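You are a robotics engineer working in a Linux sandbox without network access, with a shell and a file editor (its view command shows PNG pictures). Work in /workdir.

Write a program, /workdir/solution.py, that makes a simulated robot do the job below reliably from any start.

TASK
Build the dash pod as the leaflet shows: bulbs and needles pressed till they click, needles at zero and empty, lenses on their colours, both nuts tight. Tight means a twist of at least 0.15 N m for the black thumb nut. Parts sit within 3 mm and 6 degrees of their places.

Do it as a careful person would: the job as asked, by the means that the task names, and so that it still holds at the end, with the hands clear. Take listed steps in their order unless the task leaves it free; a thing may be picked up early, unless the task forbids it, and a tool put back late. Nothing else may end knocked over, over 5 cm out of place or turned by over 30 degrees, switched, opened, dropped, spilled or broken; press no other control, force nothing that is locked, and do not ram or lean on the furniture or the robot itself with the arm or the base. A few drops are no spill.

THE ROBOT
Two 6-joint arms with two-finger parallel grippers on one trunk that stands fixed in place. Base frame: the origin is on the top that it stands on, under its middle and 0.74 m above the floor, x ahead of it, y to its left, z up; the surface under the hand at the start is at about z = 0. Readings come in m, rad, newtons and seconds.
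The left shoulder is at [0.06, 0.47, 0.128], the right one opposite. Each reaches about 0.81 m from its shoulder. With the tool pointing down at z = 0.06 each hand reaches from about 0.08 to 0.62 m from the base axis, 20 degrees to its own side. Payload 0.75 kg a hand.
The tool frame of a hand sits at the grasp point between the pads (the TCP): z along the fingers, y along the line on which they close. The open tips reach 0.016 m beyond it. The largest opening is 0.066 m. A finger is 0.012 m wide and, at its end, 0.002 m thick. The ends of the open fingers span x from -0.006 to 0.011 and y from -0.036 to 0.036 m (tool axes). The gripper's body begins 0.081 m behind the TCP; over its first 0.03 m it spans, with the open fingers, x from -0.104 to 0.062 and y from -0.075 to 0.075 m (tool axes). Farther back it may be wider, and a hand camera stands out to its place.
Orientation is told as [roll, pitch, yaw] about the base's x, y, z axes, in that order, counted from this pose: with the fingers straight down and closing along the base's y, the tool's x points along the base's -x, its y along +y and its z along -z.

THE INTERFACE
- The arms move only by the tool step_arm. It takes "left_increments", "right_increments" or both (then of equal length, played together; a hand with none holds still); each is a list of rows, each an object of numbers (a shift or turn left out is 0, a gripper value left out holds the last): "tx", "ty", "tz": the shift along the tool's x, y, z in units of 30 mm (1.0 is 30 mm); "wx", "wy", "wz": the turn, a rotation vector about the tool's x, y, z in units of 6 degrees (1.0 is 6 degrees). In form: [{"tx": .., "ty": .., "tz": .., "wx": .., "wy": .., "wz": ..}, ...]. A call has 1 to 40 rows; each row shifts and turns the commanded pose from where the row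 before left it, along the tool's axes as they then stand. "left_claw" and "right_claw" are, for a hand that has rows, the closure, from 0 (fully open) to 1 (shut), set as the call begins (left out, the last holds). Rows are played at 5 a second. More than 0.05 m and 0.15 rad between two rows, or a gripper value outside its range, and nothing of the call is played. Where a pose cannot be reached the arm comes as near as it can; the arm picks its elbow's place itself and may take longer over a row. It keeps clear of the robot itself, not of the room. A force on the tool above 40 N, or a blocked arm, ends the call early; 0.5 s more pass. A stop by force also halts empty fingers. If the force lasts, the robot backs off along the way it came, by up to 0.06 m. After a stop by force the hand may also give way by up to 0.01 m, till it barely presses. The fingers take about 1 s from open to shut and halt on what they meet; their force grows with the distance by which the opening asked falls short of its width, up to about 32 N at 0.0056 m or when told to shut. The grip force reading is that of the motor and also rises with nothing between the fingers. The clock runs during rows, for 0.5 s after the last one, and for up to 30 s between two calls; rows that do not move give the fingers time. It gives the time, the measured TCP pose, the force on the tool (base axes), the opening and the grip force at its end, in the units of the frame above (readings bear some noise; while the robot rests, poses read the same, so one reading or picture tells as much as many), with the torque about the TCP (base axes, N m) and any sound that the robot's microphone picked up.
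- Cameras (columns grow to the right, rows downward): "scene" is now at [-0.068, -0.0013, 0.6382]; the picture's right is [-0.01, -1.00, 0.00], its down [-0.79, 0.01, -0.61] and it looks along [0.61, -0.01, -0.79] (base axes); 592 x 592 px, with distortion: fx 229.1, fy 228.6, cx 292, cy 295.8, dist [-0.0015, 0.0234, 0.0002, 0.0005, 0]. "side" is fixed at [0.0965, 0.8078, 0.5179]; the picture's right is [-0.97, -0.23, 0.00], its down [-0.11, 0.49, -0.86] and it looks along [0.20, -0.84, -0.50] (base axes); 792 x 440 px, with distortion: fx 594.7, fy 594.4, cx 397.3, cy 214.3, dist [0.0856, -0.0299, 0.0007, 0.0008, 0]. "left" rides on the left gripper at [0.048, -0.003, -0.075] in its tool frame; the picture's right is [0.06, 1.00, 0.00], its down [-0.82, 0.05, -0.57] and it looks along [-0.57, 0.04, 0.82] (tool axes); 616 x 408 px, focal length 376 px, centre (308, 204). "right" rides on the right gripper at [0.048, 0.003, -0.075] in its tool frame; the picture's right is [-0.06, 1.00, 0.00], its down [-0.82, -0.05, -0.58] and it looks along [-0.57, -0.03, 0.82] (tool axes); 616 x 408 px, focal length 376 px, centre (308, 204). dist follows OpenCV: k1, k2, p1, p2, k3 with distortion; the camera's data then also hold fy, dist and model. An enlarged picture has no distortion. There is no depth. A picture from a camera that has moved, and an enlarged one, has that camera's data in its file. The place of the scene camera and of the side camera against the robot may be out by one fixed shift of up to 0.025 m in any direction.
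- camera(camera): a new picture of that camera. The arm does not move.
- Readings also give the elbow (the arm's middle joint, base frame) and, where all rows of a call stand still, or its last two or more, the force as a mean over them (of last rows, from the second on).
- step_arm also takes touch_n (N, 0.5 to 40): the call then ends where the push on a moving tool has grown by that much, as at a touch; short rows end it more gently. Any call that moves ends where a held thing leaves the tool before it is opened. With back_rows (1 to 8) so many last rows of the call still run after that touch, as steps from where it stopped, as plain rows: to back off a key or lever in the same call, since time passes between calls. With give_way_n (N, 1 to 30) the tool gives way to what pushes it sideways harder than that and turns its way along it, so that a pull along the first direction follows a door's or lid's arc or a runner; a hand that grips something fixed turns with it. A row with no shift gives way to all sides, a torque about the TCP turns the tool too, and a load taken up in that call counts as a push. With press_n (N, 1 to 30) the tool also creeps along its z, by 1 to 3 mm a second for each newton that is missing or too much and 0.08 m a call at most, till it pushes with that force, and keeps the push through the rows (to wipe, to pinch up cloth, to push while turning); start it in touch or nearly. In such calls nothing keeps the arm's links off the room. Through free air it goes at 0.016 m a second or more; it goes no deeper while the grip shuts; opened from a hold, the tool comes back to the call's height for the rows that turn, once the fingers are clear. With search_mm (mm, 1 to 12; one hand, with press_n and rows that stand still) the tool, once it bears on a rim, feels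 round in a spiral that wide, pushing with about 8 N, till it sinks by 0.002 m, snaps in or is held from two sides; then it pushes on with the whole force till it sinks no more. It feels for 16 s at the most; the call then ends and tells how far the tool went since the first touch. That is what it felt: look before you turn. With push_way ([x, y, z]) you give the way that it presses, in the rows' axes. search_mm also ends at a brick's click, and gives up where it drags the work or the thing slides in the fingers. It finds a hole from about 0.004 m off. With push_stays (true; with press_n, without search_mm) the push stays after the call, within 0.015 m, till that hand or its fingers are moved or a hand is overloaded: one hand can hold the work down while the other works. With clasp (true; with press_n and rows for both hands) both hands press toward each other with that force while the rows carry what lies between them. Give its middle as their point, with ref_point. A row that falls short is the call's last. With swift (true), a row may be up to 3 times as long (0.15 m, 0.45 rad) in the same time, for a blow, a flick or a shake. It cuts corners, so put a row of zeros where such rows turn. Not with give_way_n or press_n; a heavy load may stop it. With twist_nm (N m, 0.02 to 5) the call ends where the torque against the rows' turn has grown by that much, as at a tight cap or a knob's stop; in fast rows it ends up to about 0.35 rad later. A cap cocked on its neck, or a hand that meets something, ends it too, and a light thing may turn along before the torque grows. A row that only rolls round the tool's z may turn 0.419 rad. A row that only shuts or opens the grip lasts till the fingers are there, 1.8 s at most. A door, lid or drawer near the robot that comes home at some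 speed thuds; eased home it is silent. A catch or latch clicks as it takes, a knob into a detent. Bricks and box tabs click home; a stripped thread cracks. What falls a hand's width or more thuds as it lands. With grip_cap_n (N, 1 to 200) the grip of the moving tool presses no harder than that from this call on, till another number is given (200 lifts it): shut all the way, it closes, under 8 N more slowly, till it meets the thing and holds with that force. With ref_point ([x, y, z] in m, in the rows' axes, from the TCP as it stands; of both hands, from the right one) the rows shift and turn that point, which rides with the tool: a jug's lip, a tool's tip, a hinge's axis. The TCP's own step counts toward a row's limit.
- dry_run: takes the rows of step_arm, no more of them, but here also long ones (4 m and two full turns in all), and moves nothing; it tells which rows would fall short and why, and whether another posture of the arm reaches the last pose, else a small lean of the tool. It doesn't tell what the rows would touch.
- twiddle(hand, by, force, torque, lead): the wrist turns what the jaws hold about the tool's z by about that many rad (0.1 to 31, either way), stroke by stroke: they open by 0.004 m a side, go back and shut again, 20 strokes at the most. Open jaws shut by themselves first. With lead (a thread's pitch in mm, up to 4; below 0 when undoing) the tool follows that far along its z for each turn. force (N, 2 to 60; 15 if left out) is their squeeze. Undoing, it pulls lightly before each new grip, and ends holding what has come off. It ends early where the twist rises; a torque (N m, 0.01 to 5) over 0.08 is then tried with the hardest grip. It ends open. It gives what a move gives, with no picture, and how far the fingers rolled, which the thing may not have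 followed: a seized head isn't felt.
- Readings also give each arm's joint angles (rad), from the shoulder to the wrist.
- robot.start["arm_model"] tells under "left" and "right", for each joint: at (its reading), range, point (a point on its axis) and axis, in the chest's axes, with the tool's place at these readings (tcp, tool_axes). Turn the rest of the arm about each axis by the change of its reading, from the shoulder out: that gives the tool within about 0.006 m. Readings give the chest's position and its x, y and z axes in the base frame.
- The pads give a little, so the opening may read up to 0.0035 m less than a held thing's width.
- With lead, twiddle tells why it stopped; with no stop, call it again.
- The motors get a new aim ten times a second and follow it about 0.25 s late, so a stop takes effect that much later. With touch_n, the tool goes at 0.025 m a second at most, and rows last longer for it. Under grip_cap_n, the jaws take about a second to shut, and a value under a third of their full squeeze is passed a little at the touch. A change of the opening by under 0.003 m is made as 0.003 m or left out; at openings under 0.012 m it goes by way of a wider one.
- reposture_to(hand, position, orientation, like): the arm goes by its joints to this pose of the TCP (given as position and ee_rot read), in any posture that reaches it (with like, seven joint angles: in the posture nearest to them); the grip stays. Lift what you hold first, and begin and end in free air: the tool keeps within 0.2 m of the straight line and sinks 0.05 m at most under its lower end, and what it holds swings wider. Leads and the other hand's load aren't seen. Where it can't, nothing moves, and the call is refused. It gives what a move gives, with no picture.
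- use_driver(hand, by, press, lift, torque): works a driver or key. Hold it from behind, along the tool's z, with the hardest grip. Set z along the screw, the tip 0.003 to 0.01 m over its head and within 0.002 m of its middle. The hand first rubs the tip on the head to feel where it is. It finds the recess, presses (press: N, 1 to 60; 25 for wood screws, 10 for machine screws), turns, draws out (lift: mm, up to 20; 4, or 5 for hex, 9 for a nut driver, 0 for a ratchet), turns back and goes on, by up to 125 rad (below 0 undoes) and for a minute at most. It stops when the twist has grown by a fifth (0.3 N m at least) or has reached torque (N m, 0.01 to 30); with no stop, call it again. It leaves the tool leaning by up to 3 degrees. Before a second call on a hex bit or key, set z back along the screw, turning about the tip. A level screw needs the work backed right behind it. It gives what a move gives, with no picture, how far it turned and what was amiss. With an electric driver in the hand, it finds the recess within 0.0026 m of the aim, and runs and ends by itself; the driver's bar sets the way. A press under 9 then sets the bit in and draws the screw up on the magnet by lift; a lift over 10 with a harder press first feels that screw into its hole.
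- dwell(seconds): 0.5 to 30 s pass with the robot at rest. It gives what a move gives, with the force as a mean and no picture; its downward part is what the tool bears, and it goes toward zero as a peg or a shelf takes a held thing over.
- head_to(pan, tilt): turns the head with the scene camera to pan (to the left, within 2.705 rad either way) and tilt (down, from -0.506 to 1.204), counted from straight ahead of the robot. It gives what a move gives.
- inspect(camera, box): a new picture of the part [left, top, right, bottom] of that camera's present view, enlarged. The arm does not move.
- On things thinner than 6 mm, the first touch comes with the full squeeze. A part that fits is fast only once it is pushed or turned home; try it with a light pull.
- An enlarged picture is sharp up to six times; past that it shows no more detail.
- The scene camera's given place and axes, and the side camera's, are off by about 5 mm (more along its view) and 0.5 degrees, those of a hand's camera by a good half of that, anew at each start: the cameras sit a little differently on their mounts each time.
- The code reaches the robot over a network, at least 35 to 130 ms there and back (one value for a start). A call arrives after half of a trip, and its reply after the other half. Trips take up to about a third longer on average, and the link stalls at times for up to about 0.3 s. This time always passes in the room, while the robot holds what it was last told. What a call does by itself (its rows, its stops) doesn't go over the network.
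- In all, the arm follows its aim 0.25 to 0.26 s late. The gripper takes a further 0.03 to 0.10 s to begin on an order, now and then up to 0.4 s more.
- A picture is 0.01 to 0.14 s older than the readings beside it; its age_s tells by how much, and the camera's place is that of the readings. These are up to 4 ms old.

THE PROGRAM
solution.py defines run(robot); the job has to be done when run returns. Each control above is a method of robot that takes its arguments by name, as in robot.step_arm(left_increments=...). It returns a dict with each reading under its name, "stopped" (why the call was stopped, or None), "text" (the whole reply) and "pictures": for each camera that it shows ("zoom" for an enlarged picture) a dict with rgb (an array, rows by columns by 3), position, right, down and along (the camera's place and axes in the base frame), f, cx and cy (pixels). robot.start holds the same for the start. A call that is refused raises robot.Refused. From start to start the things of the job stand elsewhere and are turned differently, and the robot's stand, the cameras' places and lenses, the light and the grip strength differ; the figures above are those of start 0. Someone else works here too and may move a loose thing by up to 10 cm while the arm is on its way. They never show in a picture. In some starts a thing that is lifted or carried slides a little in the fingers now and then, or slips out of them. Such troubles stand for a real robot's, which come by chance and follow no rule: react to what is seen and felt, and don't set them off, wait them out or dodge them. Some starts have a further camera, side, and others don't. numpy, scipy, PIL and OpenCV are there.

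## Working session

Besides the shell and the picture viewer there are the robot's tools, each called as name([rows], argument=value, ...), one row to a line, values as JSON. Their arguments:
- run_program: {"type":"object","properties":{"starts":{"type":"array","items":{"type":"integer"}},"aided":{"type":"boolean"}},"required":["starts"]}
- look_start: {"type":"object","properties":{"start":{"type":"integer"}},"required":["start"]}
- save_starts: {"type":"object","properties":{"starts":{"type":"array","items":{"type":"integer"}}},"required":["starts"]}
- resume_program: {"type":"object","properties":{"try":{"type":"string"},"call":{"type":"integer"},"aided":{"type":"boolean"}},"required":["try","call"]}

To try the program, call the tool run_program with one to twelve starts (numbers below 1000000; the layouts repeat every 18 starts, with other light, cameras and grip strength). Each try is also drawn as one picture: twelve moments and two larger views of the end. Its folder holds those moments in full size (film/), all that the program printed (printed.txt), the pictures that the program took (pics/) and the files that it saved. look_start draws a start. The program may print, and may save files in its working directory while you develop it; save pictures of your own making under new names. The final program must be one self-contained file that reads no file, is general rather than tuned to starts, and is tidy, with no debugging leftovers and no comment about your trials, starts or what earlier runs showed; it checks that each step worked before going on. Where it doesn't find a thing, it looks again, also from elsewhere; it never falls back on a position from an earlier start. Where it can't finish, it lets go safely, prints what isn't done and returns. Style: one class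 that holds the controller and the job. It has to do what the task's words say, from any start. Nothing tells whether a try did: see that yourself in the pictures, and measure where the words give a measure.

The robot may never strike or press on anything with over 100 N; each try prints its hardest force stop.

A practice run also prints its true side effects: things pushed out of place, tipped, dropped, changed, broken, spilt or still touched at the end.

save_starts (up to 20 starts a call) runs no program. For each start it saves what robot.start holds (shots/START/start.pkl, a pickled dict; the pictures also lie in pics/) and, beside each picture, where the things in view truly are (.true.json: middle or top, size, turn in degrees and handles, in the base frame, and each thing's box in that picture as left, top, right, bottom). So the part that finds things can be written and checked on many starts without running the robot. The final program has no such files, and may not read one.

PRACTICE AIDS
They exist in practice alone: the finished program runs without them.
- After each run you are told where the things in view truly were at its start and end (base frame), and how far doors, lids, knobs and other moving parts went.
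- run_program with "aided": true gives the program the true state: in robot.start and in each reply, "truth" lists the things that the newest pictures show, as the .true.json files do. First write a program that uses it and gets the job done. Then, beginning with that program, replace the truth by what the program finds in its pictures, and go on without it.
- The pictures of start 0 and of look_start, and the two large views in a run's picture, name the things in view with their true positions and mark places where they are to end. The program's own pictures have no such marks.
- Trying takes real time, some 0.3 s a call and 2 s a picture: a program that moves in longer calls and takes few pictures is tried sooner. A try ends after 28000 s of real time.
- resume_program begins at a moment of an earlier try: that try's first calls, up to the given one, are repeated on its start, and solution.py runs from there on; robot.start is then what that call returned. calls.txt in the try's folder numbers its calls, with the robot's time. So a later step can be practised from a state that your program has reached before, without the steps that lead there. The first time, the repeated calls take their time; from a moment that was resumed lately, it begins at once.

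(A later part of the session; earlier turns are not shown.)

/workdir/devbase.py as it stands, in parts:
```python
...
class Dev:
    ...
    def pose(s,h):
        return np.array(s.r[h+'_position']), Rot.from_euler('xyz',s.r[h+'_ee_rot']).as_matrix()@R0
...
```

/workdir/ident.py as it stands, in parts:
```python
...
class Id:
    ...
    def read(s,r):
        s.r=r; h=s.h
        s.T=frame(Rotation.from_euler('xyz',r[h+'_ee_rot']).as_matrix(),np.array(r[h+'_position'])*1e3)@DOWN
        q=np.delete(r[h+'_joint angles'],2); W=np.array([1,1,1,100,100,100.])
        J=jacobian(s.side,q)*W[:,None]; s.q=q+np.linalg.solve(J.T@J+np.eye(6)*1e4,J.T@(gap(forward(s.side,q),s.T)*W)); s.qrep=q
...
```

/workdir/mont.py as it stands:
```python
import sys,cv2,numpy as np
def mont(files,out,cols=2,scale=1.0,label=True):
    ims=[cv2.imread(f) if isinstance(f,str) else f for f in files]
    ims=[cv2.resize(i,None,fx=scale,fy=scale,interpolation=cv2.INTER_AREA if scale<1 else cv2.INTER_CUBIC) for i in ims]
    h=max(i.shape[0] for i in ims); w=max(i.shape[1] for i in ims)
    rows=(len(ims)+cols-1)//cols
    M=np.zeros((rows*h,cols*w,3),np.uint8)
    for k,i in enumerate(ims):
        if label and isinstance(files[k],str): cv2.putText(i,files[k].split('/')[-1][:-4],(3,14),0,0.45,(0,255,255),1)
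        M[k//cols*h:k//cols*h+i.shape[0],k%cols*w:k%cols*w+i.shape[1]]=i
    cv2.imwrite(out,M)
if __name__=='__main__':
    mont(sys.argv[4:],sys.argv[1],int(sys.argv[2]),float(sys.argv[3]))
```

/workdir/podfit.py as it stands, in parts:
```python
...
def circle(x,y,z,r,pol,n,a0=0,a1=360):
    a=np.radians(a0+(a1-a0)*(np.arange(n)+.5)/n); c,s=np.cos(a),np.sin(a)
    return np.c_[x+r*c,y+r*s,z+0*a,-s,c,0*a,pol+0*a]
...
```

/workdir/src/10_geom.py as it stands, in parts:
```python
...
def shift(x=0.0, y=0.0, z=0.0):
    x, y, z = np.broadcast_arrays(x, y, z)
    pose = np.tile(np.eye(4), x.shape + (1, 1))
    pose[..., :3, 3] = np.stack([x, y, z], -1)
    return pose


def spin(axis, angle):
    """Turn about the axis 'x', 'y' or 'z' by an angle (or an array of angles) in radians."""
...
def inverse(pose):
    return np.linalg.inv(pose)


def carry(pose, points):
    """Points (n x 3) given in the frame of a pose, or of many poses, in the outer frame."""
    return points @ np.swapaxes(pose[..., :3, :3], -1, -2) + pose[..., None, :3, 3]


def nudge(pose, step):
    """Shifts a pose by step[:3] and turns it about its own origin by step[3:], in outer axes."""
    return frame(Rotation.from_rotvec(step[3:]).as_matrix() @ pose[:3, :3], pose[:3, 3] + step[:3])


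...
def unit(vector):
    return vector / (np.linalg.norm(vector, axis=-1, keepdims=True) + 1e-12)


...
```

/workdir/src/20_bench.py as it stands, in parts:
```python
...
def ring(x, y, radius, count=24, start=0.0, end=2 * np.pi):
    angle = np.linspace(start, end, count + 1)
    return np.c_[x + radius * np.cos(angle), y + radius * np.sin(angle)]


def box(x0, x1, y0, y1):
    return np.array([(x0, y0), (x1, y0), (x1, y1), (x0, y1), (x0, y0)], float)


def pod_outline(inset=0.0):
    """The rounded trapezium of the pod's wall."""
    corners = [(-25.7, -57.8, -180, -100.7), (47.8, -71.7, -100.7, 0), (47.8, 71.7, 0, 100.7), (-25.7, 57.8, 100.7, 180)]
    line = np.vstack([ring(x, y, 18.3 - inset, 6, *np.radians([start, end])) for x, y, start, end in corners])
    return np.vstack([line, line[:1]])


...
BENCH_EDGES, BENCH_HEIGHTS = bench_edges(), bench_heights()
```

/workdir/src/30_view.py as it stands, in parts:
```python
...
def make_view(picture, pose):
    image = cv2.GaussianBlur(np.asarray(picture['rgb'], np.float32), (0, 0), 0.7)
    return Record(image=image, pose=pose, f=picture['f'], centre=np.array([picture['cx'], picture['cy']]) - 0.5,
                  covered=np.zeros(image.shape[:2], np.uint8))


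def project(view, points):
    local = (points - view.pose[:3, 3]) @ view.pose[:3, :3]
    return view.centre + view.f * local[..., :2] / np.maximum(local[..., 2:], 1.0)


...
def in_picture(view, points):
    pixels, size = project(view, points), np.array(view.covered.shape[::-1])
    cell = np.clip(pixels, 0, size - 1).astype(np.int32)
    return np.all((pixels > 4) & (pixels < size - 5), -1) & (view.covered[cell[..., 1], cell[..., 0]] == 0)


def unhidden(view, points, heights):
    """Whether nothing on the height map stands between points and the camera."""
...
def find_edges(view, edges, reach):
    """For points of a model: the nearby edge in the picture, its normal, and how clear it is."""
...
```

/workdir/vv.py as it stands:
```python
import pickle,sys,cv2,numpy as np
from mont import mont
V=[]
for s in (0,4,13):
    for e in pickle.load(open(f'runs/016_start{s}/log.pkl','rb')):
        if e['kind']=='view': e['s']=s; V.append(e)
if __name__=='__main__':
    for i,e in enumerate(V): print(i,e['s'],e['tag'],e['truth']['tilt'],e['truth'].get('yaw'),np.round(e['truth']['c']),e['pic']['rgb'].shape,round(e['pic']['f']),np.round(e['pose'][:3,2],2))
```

View /workdir/tmp/m1.png

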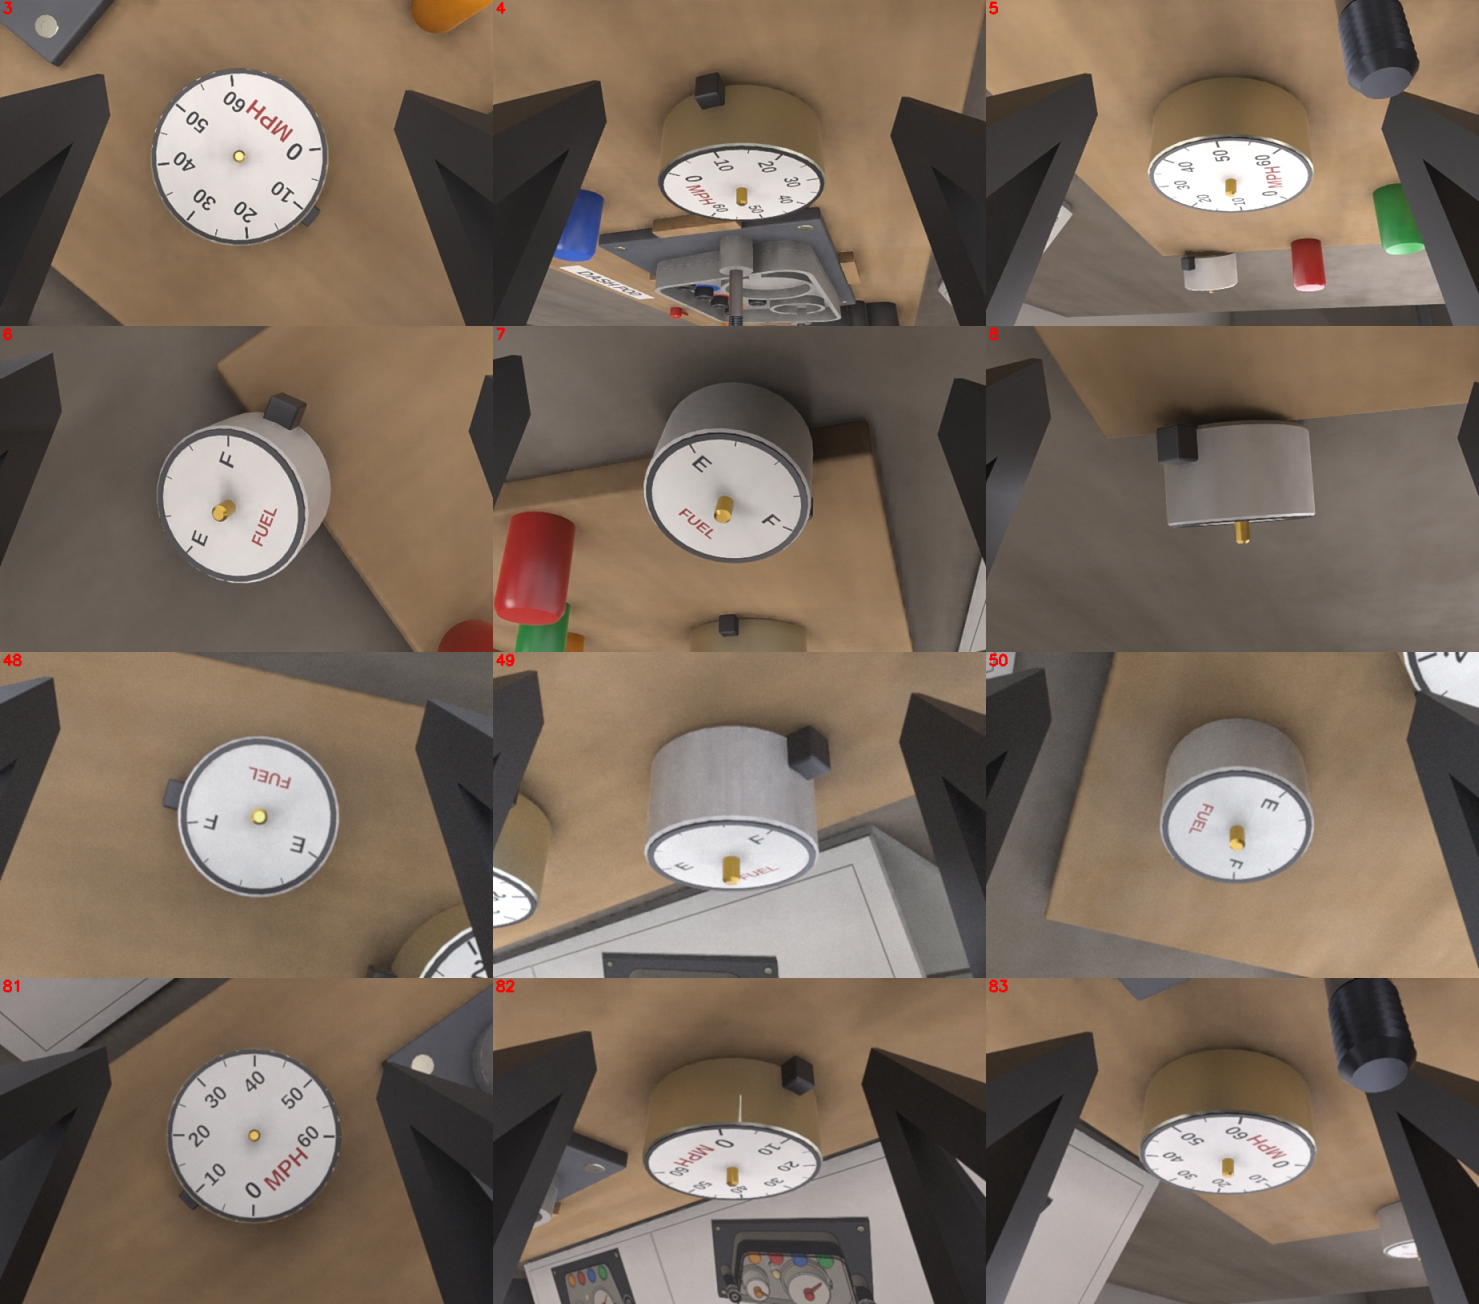

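View /workdir/tmp/m2.png

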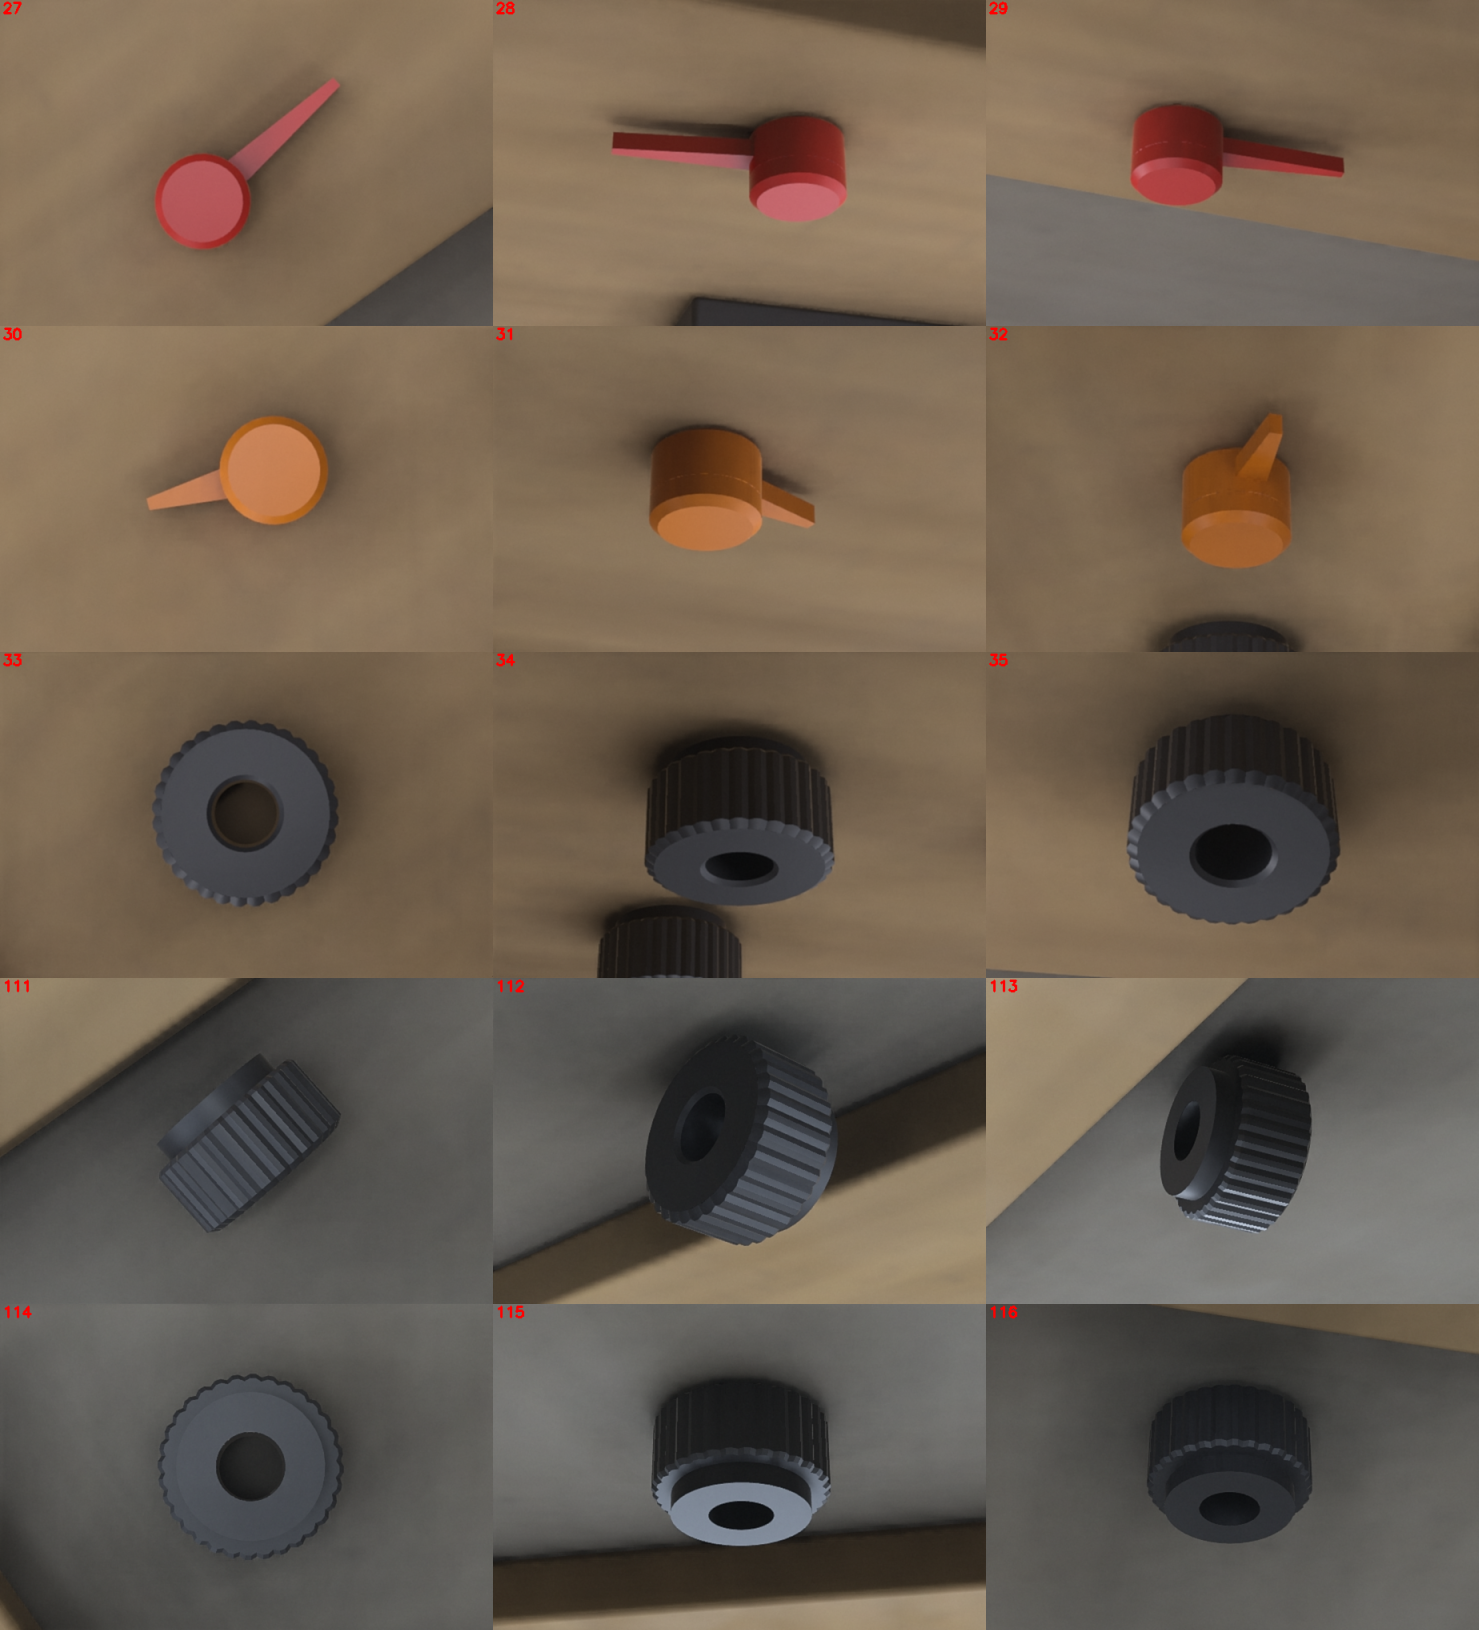

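View /workdir/tmp/m3.png

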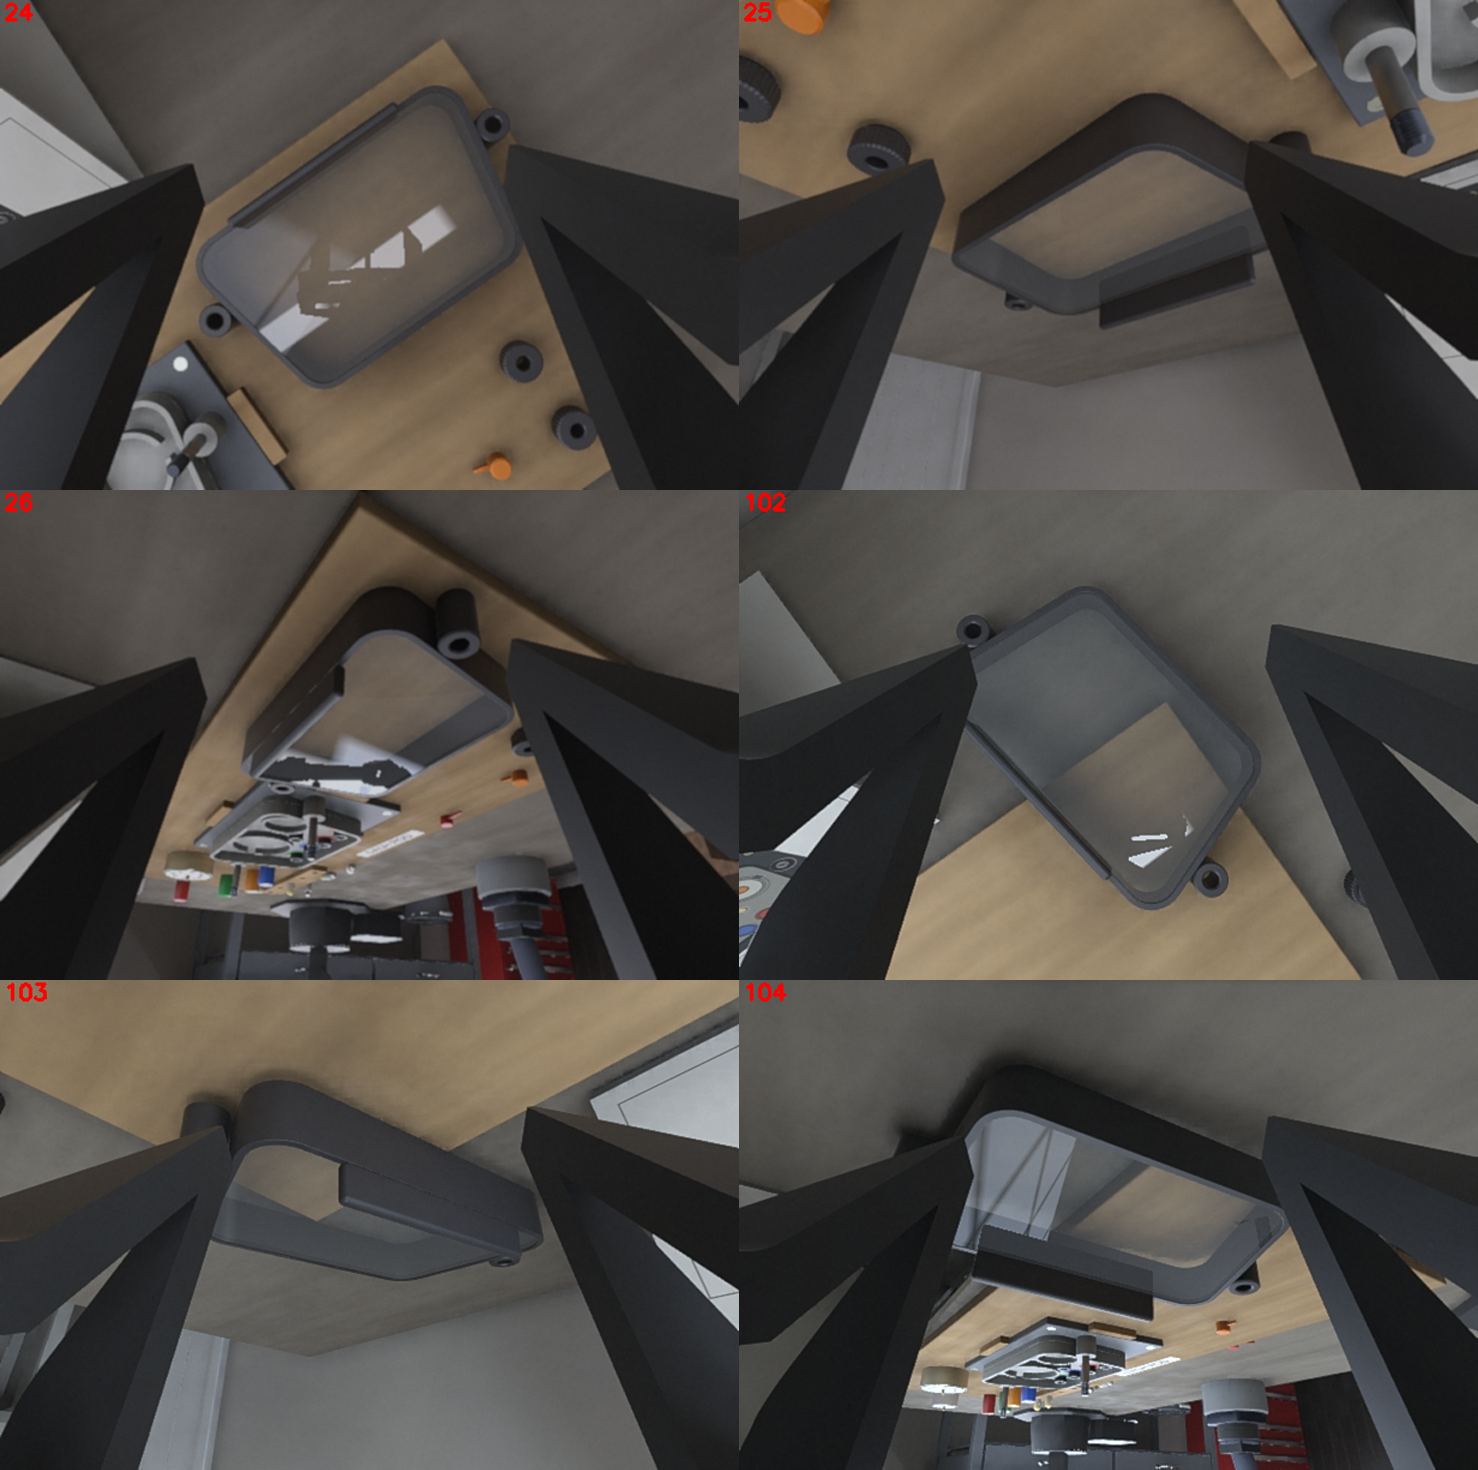

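```bash
cd /workdir && cat > pfit.py <<'E'
import glob,pickle,sys
exec(''.join(open(f).read() for f in sorted(glob.glob('src/[123]*.py')) if 'parts' not in f and 'fit' not in f))
from scipy.spatial import ConvexHull
from scipy.optimize import least_squares
from vv import V
from mont import mont
np.set_printoptions(precision=2,suppress=True,linewidth=200)
def turned(prof,x=0,y=0,n=48):
    return np.vstack([np.c_[ring(x,y,r,n)[:-1],np.full(n,z)] for r,z in prof])
def prism(out,z0,z1): return np.vstack([np.c_[out,np.full(len(out),z)] for z in (z0,z1)])
def circ(r,z,x=0,y=0,n=48): return np.c_[ring(x,y,r,n),np.full(n+1,z)]
def bulb(p): return [turned([(p.pr-p.pc,0),(p.pr,p.pc),(p.pr,p.z1)]),turned([(p.r,p.z1),(p.r,p.z2)]),turned([(p.dr,p.z2),(p.dr,p.z3),(p.d2,p.z4),(p.d3,p.z5),(.3,p.top)])],[]
def lens(p): return [turned([(p.r,0),(p.r,p.z1),(p.r2,p.top)])],[(circ(p.bore,0),-1)]
def gauge(p): return [turned([(p.r-p.bc,0),(p.r,p.bc),(p.r,p.h-p.tc),(p.r-p.tc,p.h)]),turned([(p.sr,p.h),(p.sr,p.top-p.sc),(p.sr-p.sc,p.top)],n=16),prism(box(p.r-1,p.kx,-p.kw,p.kw)[:-1],p.k0,p.k1)],[(circ(p.face,p.h),1)]
def needle(p): return [turned([(p.r,0),(p.r,p.z1),(p.r2,p.top)]),prism(np.array([(5,-p.w0),(p.L,-p.w1),(p.L,p.w1),(5,p.w0)]),p.b0,p.b1)],[]
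def nut(p): return [turned([(p.cr,0),(p.cr,p.z0)]),turned([(p.r-p.c0,p.z0),(p.r,p.z0+p.c0),(p.r,p.top-p.c),(p.r-p.c,p.top)])],[(circ(p.bore,0),-1),(circ(p.bore2,p.top),1)]
def cover(p): return [prism(pod_outline(p.ins)[:-1],0,p.h),prism(box(p.l0,p.l1,-p.lw,p.lw)[:-1],p.h,p.top)]+[turned([(p.er,0),(p.er,p.eh)],26,y) for y in(96,-96)],[(np.c_[pod_outline(p.ins2),np.full(29,p.h)],1)]+[(circ(p.bore,p.eh,26,y),1) for y in(96,-96)]
def stud(p): return [turned([(p.r0,38),(p.r0,p.z1)]),turned([(p.r,p.z1),(p.r,p.top-p.c),(p.r-p.c,p.top)]),turned([(9.56,20),(9.56,38)])],[]
def sock(p): return [turned([(p.r,26),(p.r,p.top-p.c),(p.r-p.c,p.top)])],[(circ(p.b1,p.top),1),(circ(p.b2,p.zb),1)]
def topo(fn,p,sp):
    P,D=fn(p); rows=[];planes=[];o=0
    for pts in P:
        h=ConvexHull(pts); N=h.equations[:,:3]; planes.append(np.unique(h.equations.round(6),axis=0))
        for i,(s,nb) in enumerate(zip(h.simplices,h.neighbors)):
            for k,j in enumerate(nb):
                if i<j and N[i]@N[j]<.9999:
                    a,b=np.delete(s,k); c=max(1,int(np.linalg.norm(pts[a]-pts[b])/sp))
                    rows+=[np.r_[a+o,b+o,(t+.5)/c,N[i],N[j],N[i]@N[j]<.8] for t in range(c)]
        o+=len(pts)
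    for l,up in D:
        for a in range(len(l)-1):
            c=max(1,int(np.linalg.norm(l[a]-l[a+1])/sp)); rows+=[np.r_[a+o,a+1+o,(t+.5)/c,0,0,up,0,0,up,1] for t in range(c)]
        o+=len(l)
    return np.array(rows),planes
def pts(fn,p,R):
    P,D=fn(p); A=np.vstack(P+[l for l,_ in D]); a,b=A[R[:,0].astype(int)],A[R[:,1].astype(int)]
    return a+(b-a)*R[:,2:3],unit(b-a)
def hidden(planes,X,eye):
    h=np.zeros(len(X),bool); d=unit(eye-X)
    for E in planes:
        dist=X@E[:,:3].T+E[:,3]+.12; rate=d@E[:,:3].T; t=-dist/np.where(abs(rate)<1e-9,1e-9,rate)
        h|=np.maximum(np.where(rate<0,t,-1e9).max(1),0)<np.where(rate>=0,t,1e9).min(1)
    return h
def mkview(i):
    v=make_view(V[i]['pic'],V[i]['pose']); return v
def fit(fn,p,groups,fixed=(),reaches=(14,9,6,4,3,2.5,2.5),sp=1.0,free_from=2,dof=None):
    keys=[k for k in p if k not in fixed]; views=[[mkview(i) for i in g[1]] for g in groups]; poses=[g[0] for g in groups]; p0=dict(p)
    offs=np.zeros((sum(map(len,views)),2))
    for it,reach in enumerate(reaches):
        R,planes=topo(fn,Record(**p),sp); X,T=pts(fn,Record(**p),R); obs=[]
        for gi,vs in enumerate(views):
            for v in vs:
                eye=carry(inverse(poses[gi]),v.pose[None,:3,3])[0]; f1=((eye-X)*R[:,3:6]).sum(1)>0; f2=((eye-X)*R[:,6:9]).sum(1)>0
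                ok=((f1!=f2)|((R[:,9]>0)&f1))&~hidden(planes,X,eye); W=carry(poses[gi],X); ok&=in_picture(v,W)
                ok&=unhidden(v,W+(0,0,.5),BENCH_HEIGHTS if fn not in(stud,sock) else BENCH_HEIGHTS*0)
                ix=np.flatnonzero(ok); v.centre=v.centre+offs[len(obs)]; f,n,c=find_edges(v,np.c_[W[ix],T[ix]@poses[gi][:3,:3].T,0*ix],reach); v.centre=v.centre-offs[len(obs)]; obs.append((gi,v,ix,f,n,c))
        nk=len(keys); G=len(groups)
        def res(x):
            X,_=pts(fn,Record(**dict(p,**dict(zip(keys,x[:nk])))),R); out=[]
            for k,(gi,v,ix,f,n,c) in enumerate(obs):
                W=carry(nudge(poses[gi],x[nk+6*gi:nk+6*gi+6]*[1,1,1,.02,.02,.02]),X[ix]); out.append(((f-project(v,W)-x[nk+6*G+2*k:][:2])*n).sum(1)*np.sqrt(c))
            return np.concatenate(out+[(x[:nk]-[p0[k] for k in keys])*(1 if it>=free_from else 50),x[nk:nk+6*G]*np.tile(dof if dof is not None else [.05]*6,G),x[nk+6*G:]*.5])
        x=least_squares(res,np.r_[[p[k] for k in keys],np.zeros(6*G),offs.ravel()],loss='soft_l1',f_scale=reach/6,max_nfev=6).x
        p=dict(p,**dict(zip(keys,x[:nk]))); poses=[nudge(P,x[nk+6*g:][:6]*[1,1,1,.02,.02,.02]) for g,P in enumerate(poses)]; offs=x[nk+6*G:].reshape(-1,2)
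    print({k:round(float(v),2) for k,v in p.items()})
    for P in poses: print(' at',P[:3,3],'z',P[:3,2],'yaw %.1f'%np.degrees(np.arctan2(P[1,0],P[0,0])))
    print(' offs',offs.ravel()); X,_=pts(fn,Record(**p),R); ims=[]
    for k,(gi,v,ix,f,n,c) in enumerate(obs):
        u=project(v,carry(poses[gi],X[ix]))+offs[k]; lo=np.maximum(u.min(0)-12,0).astype(int); s=np.ptp(u,axis=0).max()+24; sc=480/s
        im=cv2.warpAffine((255*(v.image[:,:,::-1]/255)**.7).astype(np.uint8),np.array([[sc,0,-lo[0]*sc],[0,sc,-lo[1]*sc]]),(480,480))
        for a in (u-lo)*sc: cv2.circle(im,tuple((a*16).astype(int).tolist()),10,(0,255,0),-1,cv2.LINE_AA,4)
        ims.append(im)
    mont(ims[:9],'tmp/f_%s.png'%fn.__name__,3); return p,poses
def at(i,h,tilt=0,az=0,yaw=0,dx=0):
    return shift(*V[i]['truth']['c'])@spin('z',np.radians(az))@spin('y',np.radians(tilt))@spin('z',np.radians(yaw))@shift(x=dx,z=-h/2)
E
cat > pf1.py <<'E'
from pfit import *
fit(bulb,dict(pr=3.9,pc=1,z1=7,r=6,z2=16,dr=5.8,z3=19,d2=4.8,z4=21.8,d3=2.7,z5=23.5,top=24),[(at(9,24,90,176),[9,10,11]),(at(12,24,180),[12,13,14]),(at(15,24),[15,16,17])],fixed=['z3','z4','z5'])
fit(lens,dict(r=10.5,z1=29.5,r2=9,top=31,bore=8),[(at(0,31),[0,1,2]),(at(42,31,90,91),[42,43,44]),(at(78,31),[78,79,80])])
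fit(nut,dict(cr=9.5,z0=3,r=11.9,c0=.8,c=1,top=14,bore=4.3,bore2=4.8),[(at(33,14),[33,34,35]),(at(114,14,180),[114,115,116]),(at(69,14),[69,70,71])])
fit(stud,dict(r0=3.6,z1=63,r=4,c=1.2,top=75),[(shift(26,96),[18,19,20]),(shift(26,96),[54,55,56]),(shift(26,-96),[36,37,38])],dof=[5,5,100,100,100,100])
fit(sock,dict(r=7.5,c=1,top=34,b1=5,b2=4.2,zb=33.2),[(shift(-27,51),[21,23]),(shift(-27,51),[57,59]),(shift(-27,-51),[39,41,120])],dof=[5,5,100,100,100,100])
E
python3 pf1.py; python3 -c "
from vv import *
for i in (3,6,9,27,30,42,48,81,84,24,102,63,66,105,108,111): print(i,V[i]['truth'])"
```

```text
{'pr': 4.02, 'pc': 1.0, 'z1': 6.97, 'r': 5.85, 'z2': 16.07, 'dr': 5.75, 'z3': 19.0, 'd2': 5.07, 'z4': 21.8, 'd3': 3.54, 'z5': 23.5, 'top': 24.41}
 at [-62.78 301.25  18.03] z [-1.    0.06  0.  ] yaw -94.9
 at [-153.56  275.01   24.22] z [ 0. -0. -1.] yaw -178.4
 at [-99.91 225.04  12.95] z [0. 0. 1.] yaw 8.9
 offs [-1.38 -1.88 -0.83 -1.99  0.2  -2.27 -0.77  0.94 -0.03 -0.17 -0.46 -0.34  1.47 -0.27 -0.75  0.94 -0.72 -0.6 ]
{'r': 10.5, 'z1': 27.98, 'r2': 9.02, 'top': 30.49, 'bore': 8.59}
 at [ 33.31 337.53  11.85] z [-0. -0.  1.] yaw -5.2
 at [ 19.5  359.02  11.63] z [-0.02  1.    0.  ] yaw 71.9
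 at [-34.9  315.76  12.11] z [-0. -0.  1.] yaw 21.2
 offs [ 5.66  2.15 -2.98  3.45  0.4   5.28 -4.65  1.95 -3.13 -5.13 -0.95 -6.37  2.09 -0.63  1.15  1.72  0.55  3.88]
{'cr': 9.38, 'z0': 2.97, 'r': 11.97, 'c0': 0.6, 'c': 0.05, 'top': 13.32, 'bore': 4.35, 'bore2': 4.35}
 at [ -99.54 -275.02   12.35] z [-0.01  0.    1.  ] yaw -9.1
 at [ -27.33 -386.36   14.43] z [ 0.  0. -1.] yaw -172.7
 at [ -90.58 -321.84   12.36] z [-0. -0.  1.] yaw 1.4
 offs [ 1.1   0.69  0.73  3.31  0.87  0.1   0.9  -0.24 -0.3   1.25  0.22 -1.5   1.22  0.66  0.16  2.48  0.06  1.19]
{'r0': 3.77, 'z1': 63.06, 'r': 3.96, 'c': 1.16, 'top': 73.93}
 at [25.9 95.9 -0. ] z [-0.  0.  1.] yaw -0.0
 at [25.84 95.9  -0.  ] z [-0.  0.  1.] yaw -0.0
 at [ 26.11 -96.1    0.01] z [-0.  0.  1.] yaw -0.0
 offs [-0.42 -0.29  0.48  0.46 -0.14  0.9  -0.5  -0.21  0.51  0.7  -1.37  0.83 -0.09  0.6  -0.    0.17 -0.1   1.15]
{'r': 6.73, 'c': 0.0, 'top': 34.44, 'b1': 5.04, 'b2': 4.2, 'zb': 33.2}
 at [-26.67  51.46  -0.01] z [-0.  0.  1.] yaw -0.0
 at [-26.84  50.67  -0.  ] z [-0.  0.  1.] yaw -0.0
 at [-26.99 -50.92   0.01] z [-0.  0.  1.] yaw -0.0
 offs [ 4.45 -0.23 -1.15 -9.58 -0.78  2.23  0.04 -0.69  0.75 -0.62 -3.56 -3.21  0.53 -0.58]
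3 {'name': 'speedometer', 'centre': [0.41, 0.183, 0.027], 'size': [0.066, 0.06, 0.03], 'yaw': -90.0, 'tilt': 0, 'foot_top_z': [0.012, 0.042], 'c': array([ 60., 193.,  27.])}
6 {'name': 'fuel gauge', 'centre': [0.457, 0.352, 0.023], 'size': [0.046, 0.04, 0.03], 'yaw': -56.0, 'tilt': 26, 'foot_top_z': [-0.004, 0.049], 'c': array([107., 362.,  23.])}
9 {'name': 'dash bulb', 'centre': [0.275, 0.292, 0.018], 'size': [0.012, 0.012, 0.024], 'yaw': 176.0, 'tilt': 90, 'foot_top_z': [0.012, 0.024], 'c': array([-75., 302.,  18.])}
27 {'name': 'long needle', 'centre': [0.236, -0.131, 0.017], 'size': [0.025, 0.025, 0.01], 'yaw': 52.0, 'tilt': 0, 'foot_top_z': [0.012, 0.022], 'c': array([-114., -121.,   17.])}
30 {'name': 'short needle', 'centre': [0.255, -0.231, 0.017], 'size': [0.022, 0.013, 0.01], 'yaw': -90.0, 'tilt': 0, 'foot_top_z': [0.012, 0.022], 'c': array([ -95., -221.,   17.])}
42 {'name': 'red lamp lens', 'centre': [0.368, 0.413, 0.01], 'size': [0.021, 0.021, 0.031], 'yaw': 1.0, 'tilt': 90, 'foot_top_z': [-0.005, 0.025], 'c': array([ 18., 373.,  10.])}
48 {'name': 'fuel gauge', 'centre': [0.448, 0.31, 0.027], 'size': [0.046, 0.04, 0.03], 'yaw': 88.0, 'tilt': 0, 'foot_top_z': [0.012, 0.042], 'c': array([ 98., 270.,  27.])}
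81 {'name': 'speedometer', 'centre': [0.433, 0.114, 0.027], 'size': [0.066, 0.06, 0.03], 'yaw': -81.0, 'tilt': 0, 'foot_top_z': [0.012, 0.042], 'c': array([ 83., 174.,  27.])}
84 {'name': 'fuel gauge', 'centre': [0.385, 0.263, 0.027], 'size': [0.046, 0.04, 0.03], 'yaw': 145.0, 'tilt': 0, 'foot_top_z': [0.012, 0.042], 'c': array([ 35., 323.,  27.])}
24 {'name': 'dash pod cover', 'centre': [0.411, -0.248, 0.034], 'size': [0.211, 0.11, 0.044], 'yaw': -90.0, 'tilt': 0, 'foot_top_z': [0.012, 0.056], 'c': array([  61., -238.,   34.])}
102 {'name': 'dash pod cover', 'centre': [0.493, -0.369, 0.031], 'size': [0.211, 0.11, 0.044], 'yaw': 9.0, 'tilt': 6, 'foot_top_z': [-0.003, 0.064], 'c': array([ 143., -309.,   31.])}
63 {'name': 'long needle', 'centre': [0.249, -0.124, 0.017], 'size': [0.025, 0.025, 0.01], 'yaw': -90.0, 'tilt': 0, 'foot_top_z': [0.012, 0.022], 'c': array([-101., -164.,   17.])}
66 {'name': 'short needle', 'centre': [0.286, -0.166, 0.017], 'size': [0.022, 0.013, 0.01], 'yaw': -90.0, 'tilt': 0, 'foot_top_z': [0.012, 0.022], 'c': array([ -64., -206.,   17.])}
105 {'name': 'long needle', 'centre': [0.193, -0.189, 0.005], 'size': [0.025, 0.025, 0.01], 'yaw': -7.0, 'tilt': 0, 'foot_top_z': [0.0, 0.01], 'c': array([-157., -129.,    5.])}
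108 {'name': 'short needle', 'centre': [0.285, -0.252, 0.017], 'size': [0.022, 0.013, 0.01], 'yaw': 111.0, 'tilt': 0, 'foot_top_z': [0.012, 0.022], 'c': array([ -65., -192.,   17.])}
111 {'name': 'black thumb nut', 'centre': [0.192, -0.326, 0.012], 'size': [0.024, 0.024, 0.014], 'yaw': 96.0, 'tilt': 90, 'foot_top_z': [0.0, 0.024], 'c': array([-158., -266.,   12.])}
```

```bash
cd /workdir && python3 mont.py tmp/m.png 2 0.55 tmp/f_bulb.png tmp/f_lens.png tmp/f_nut.png tmp/f_sock.png
```

```text
(no output)
```

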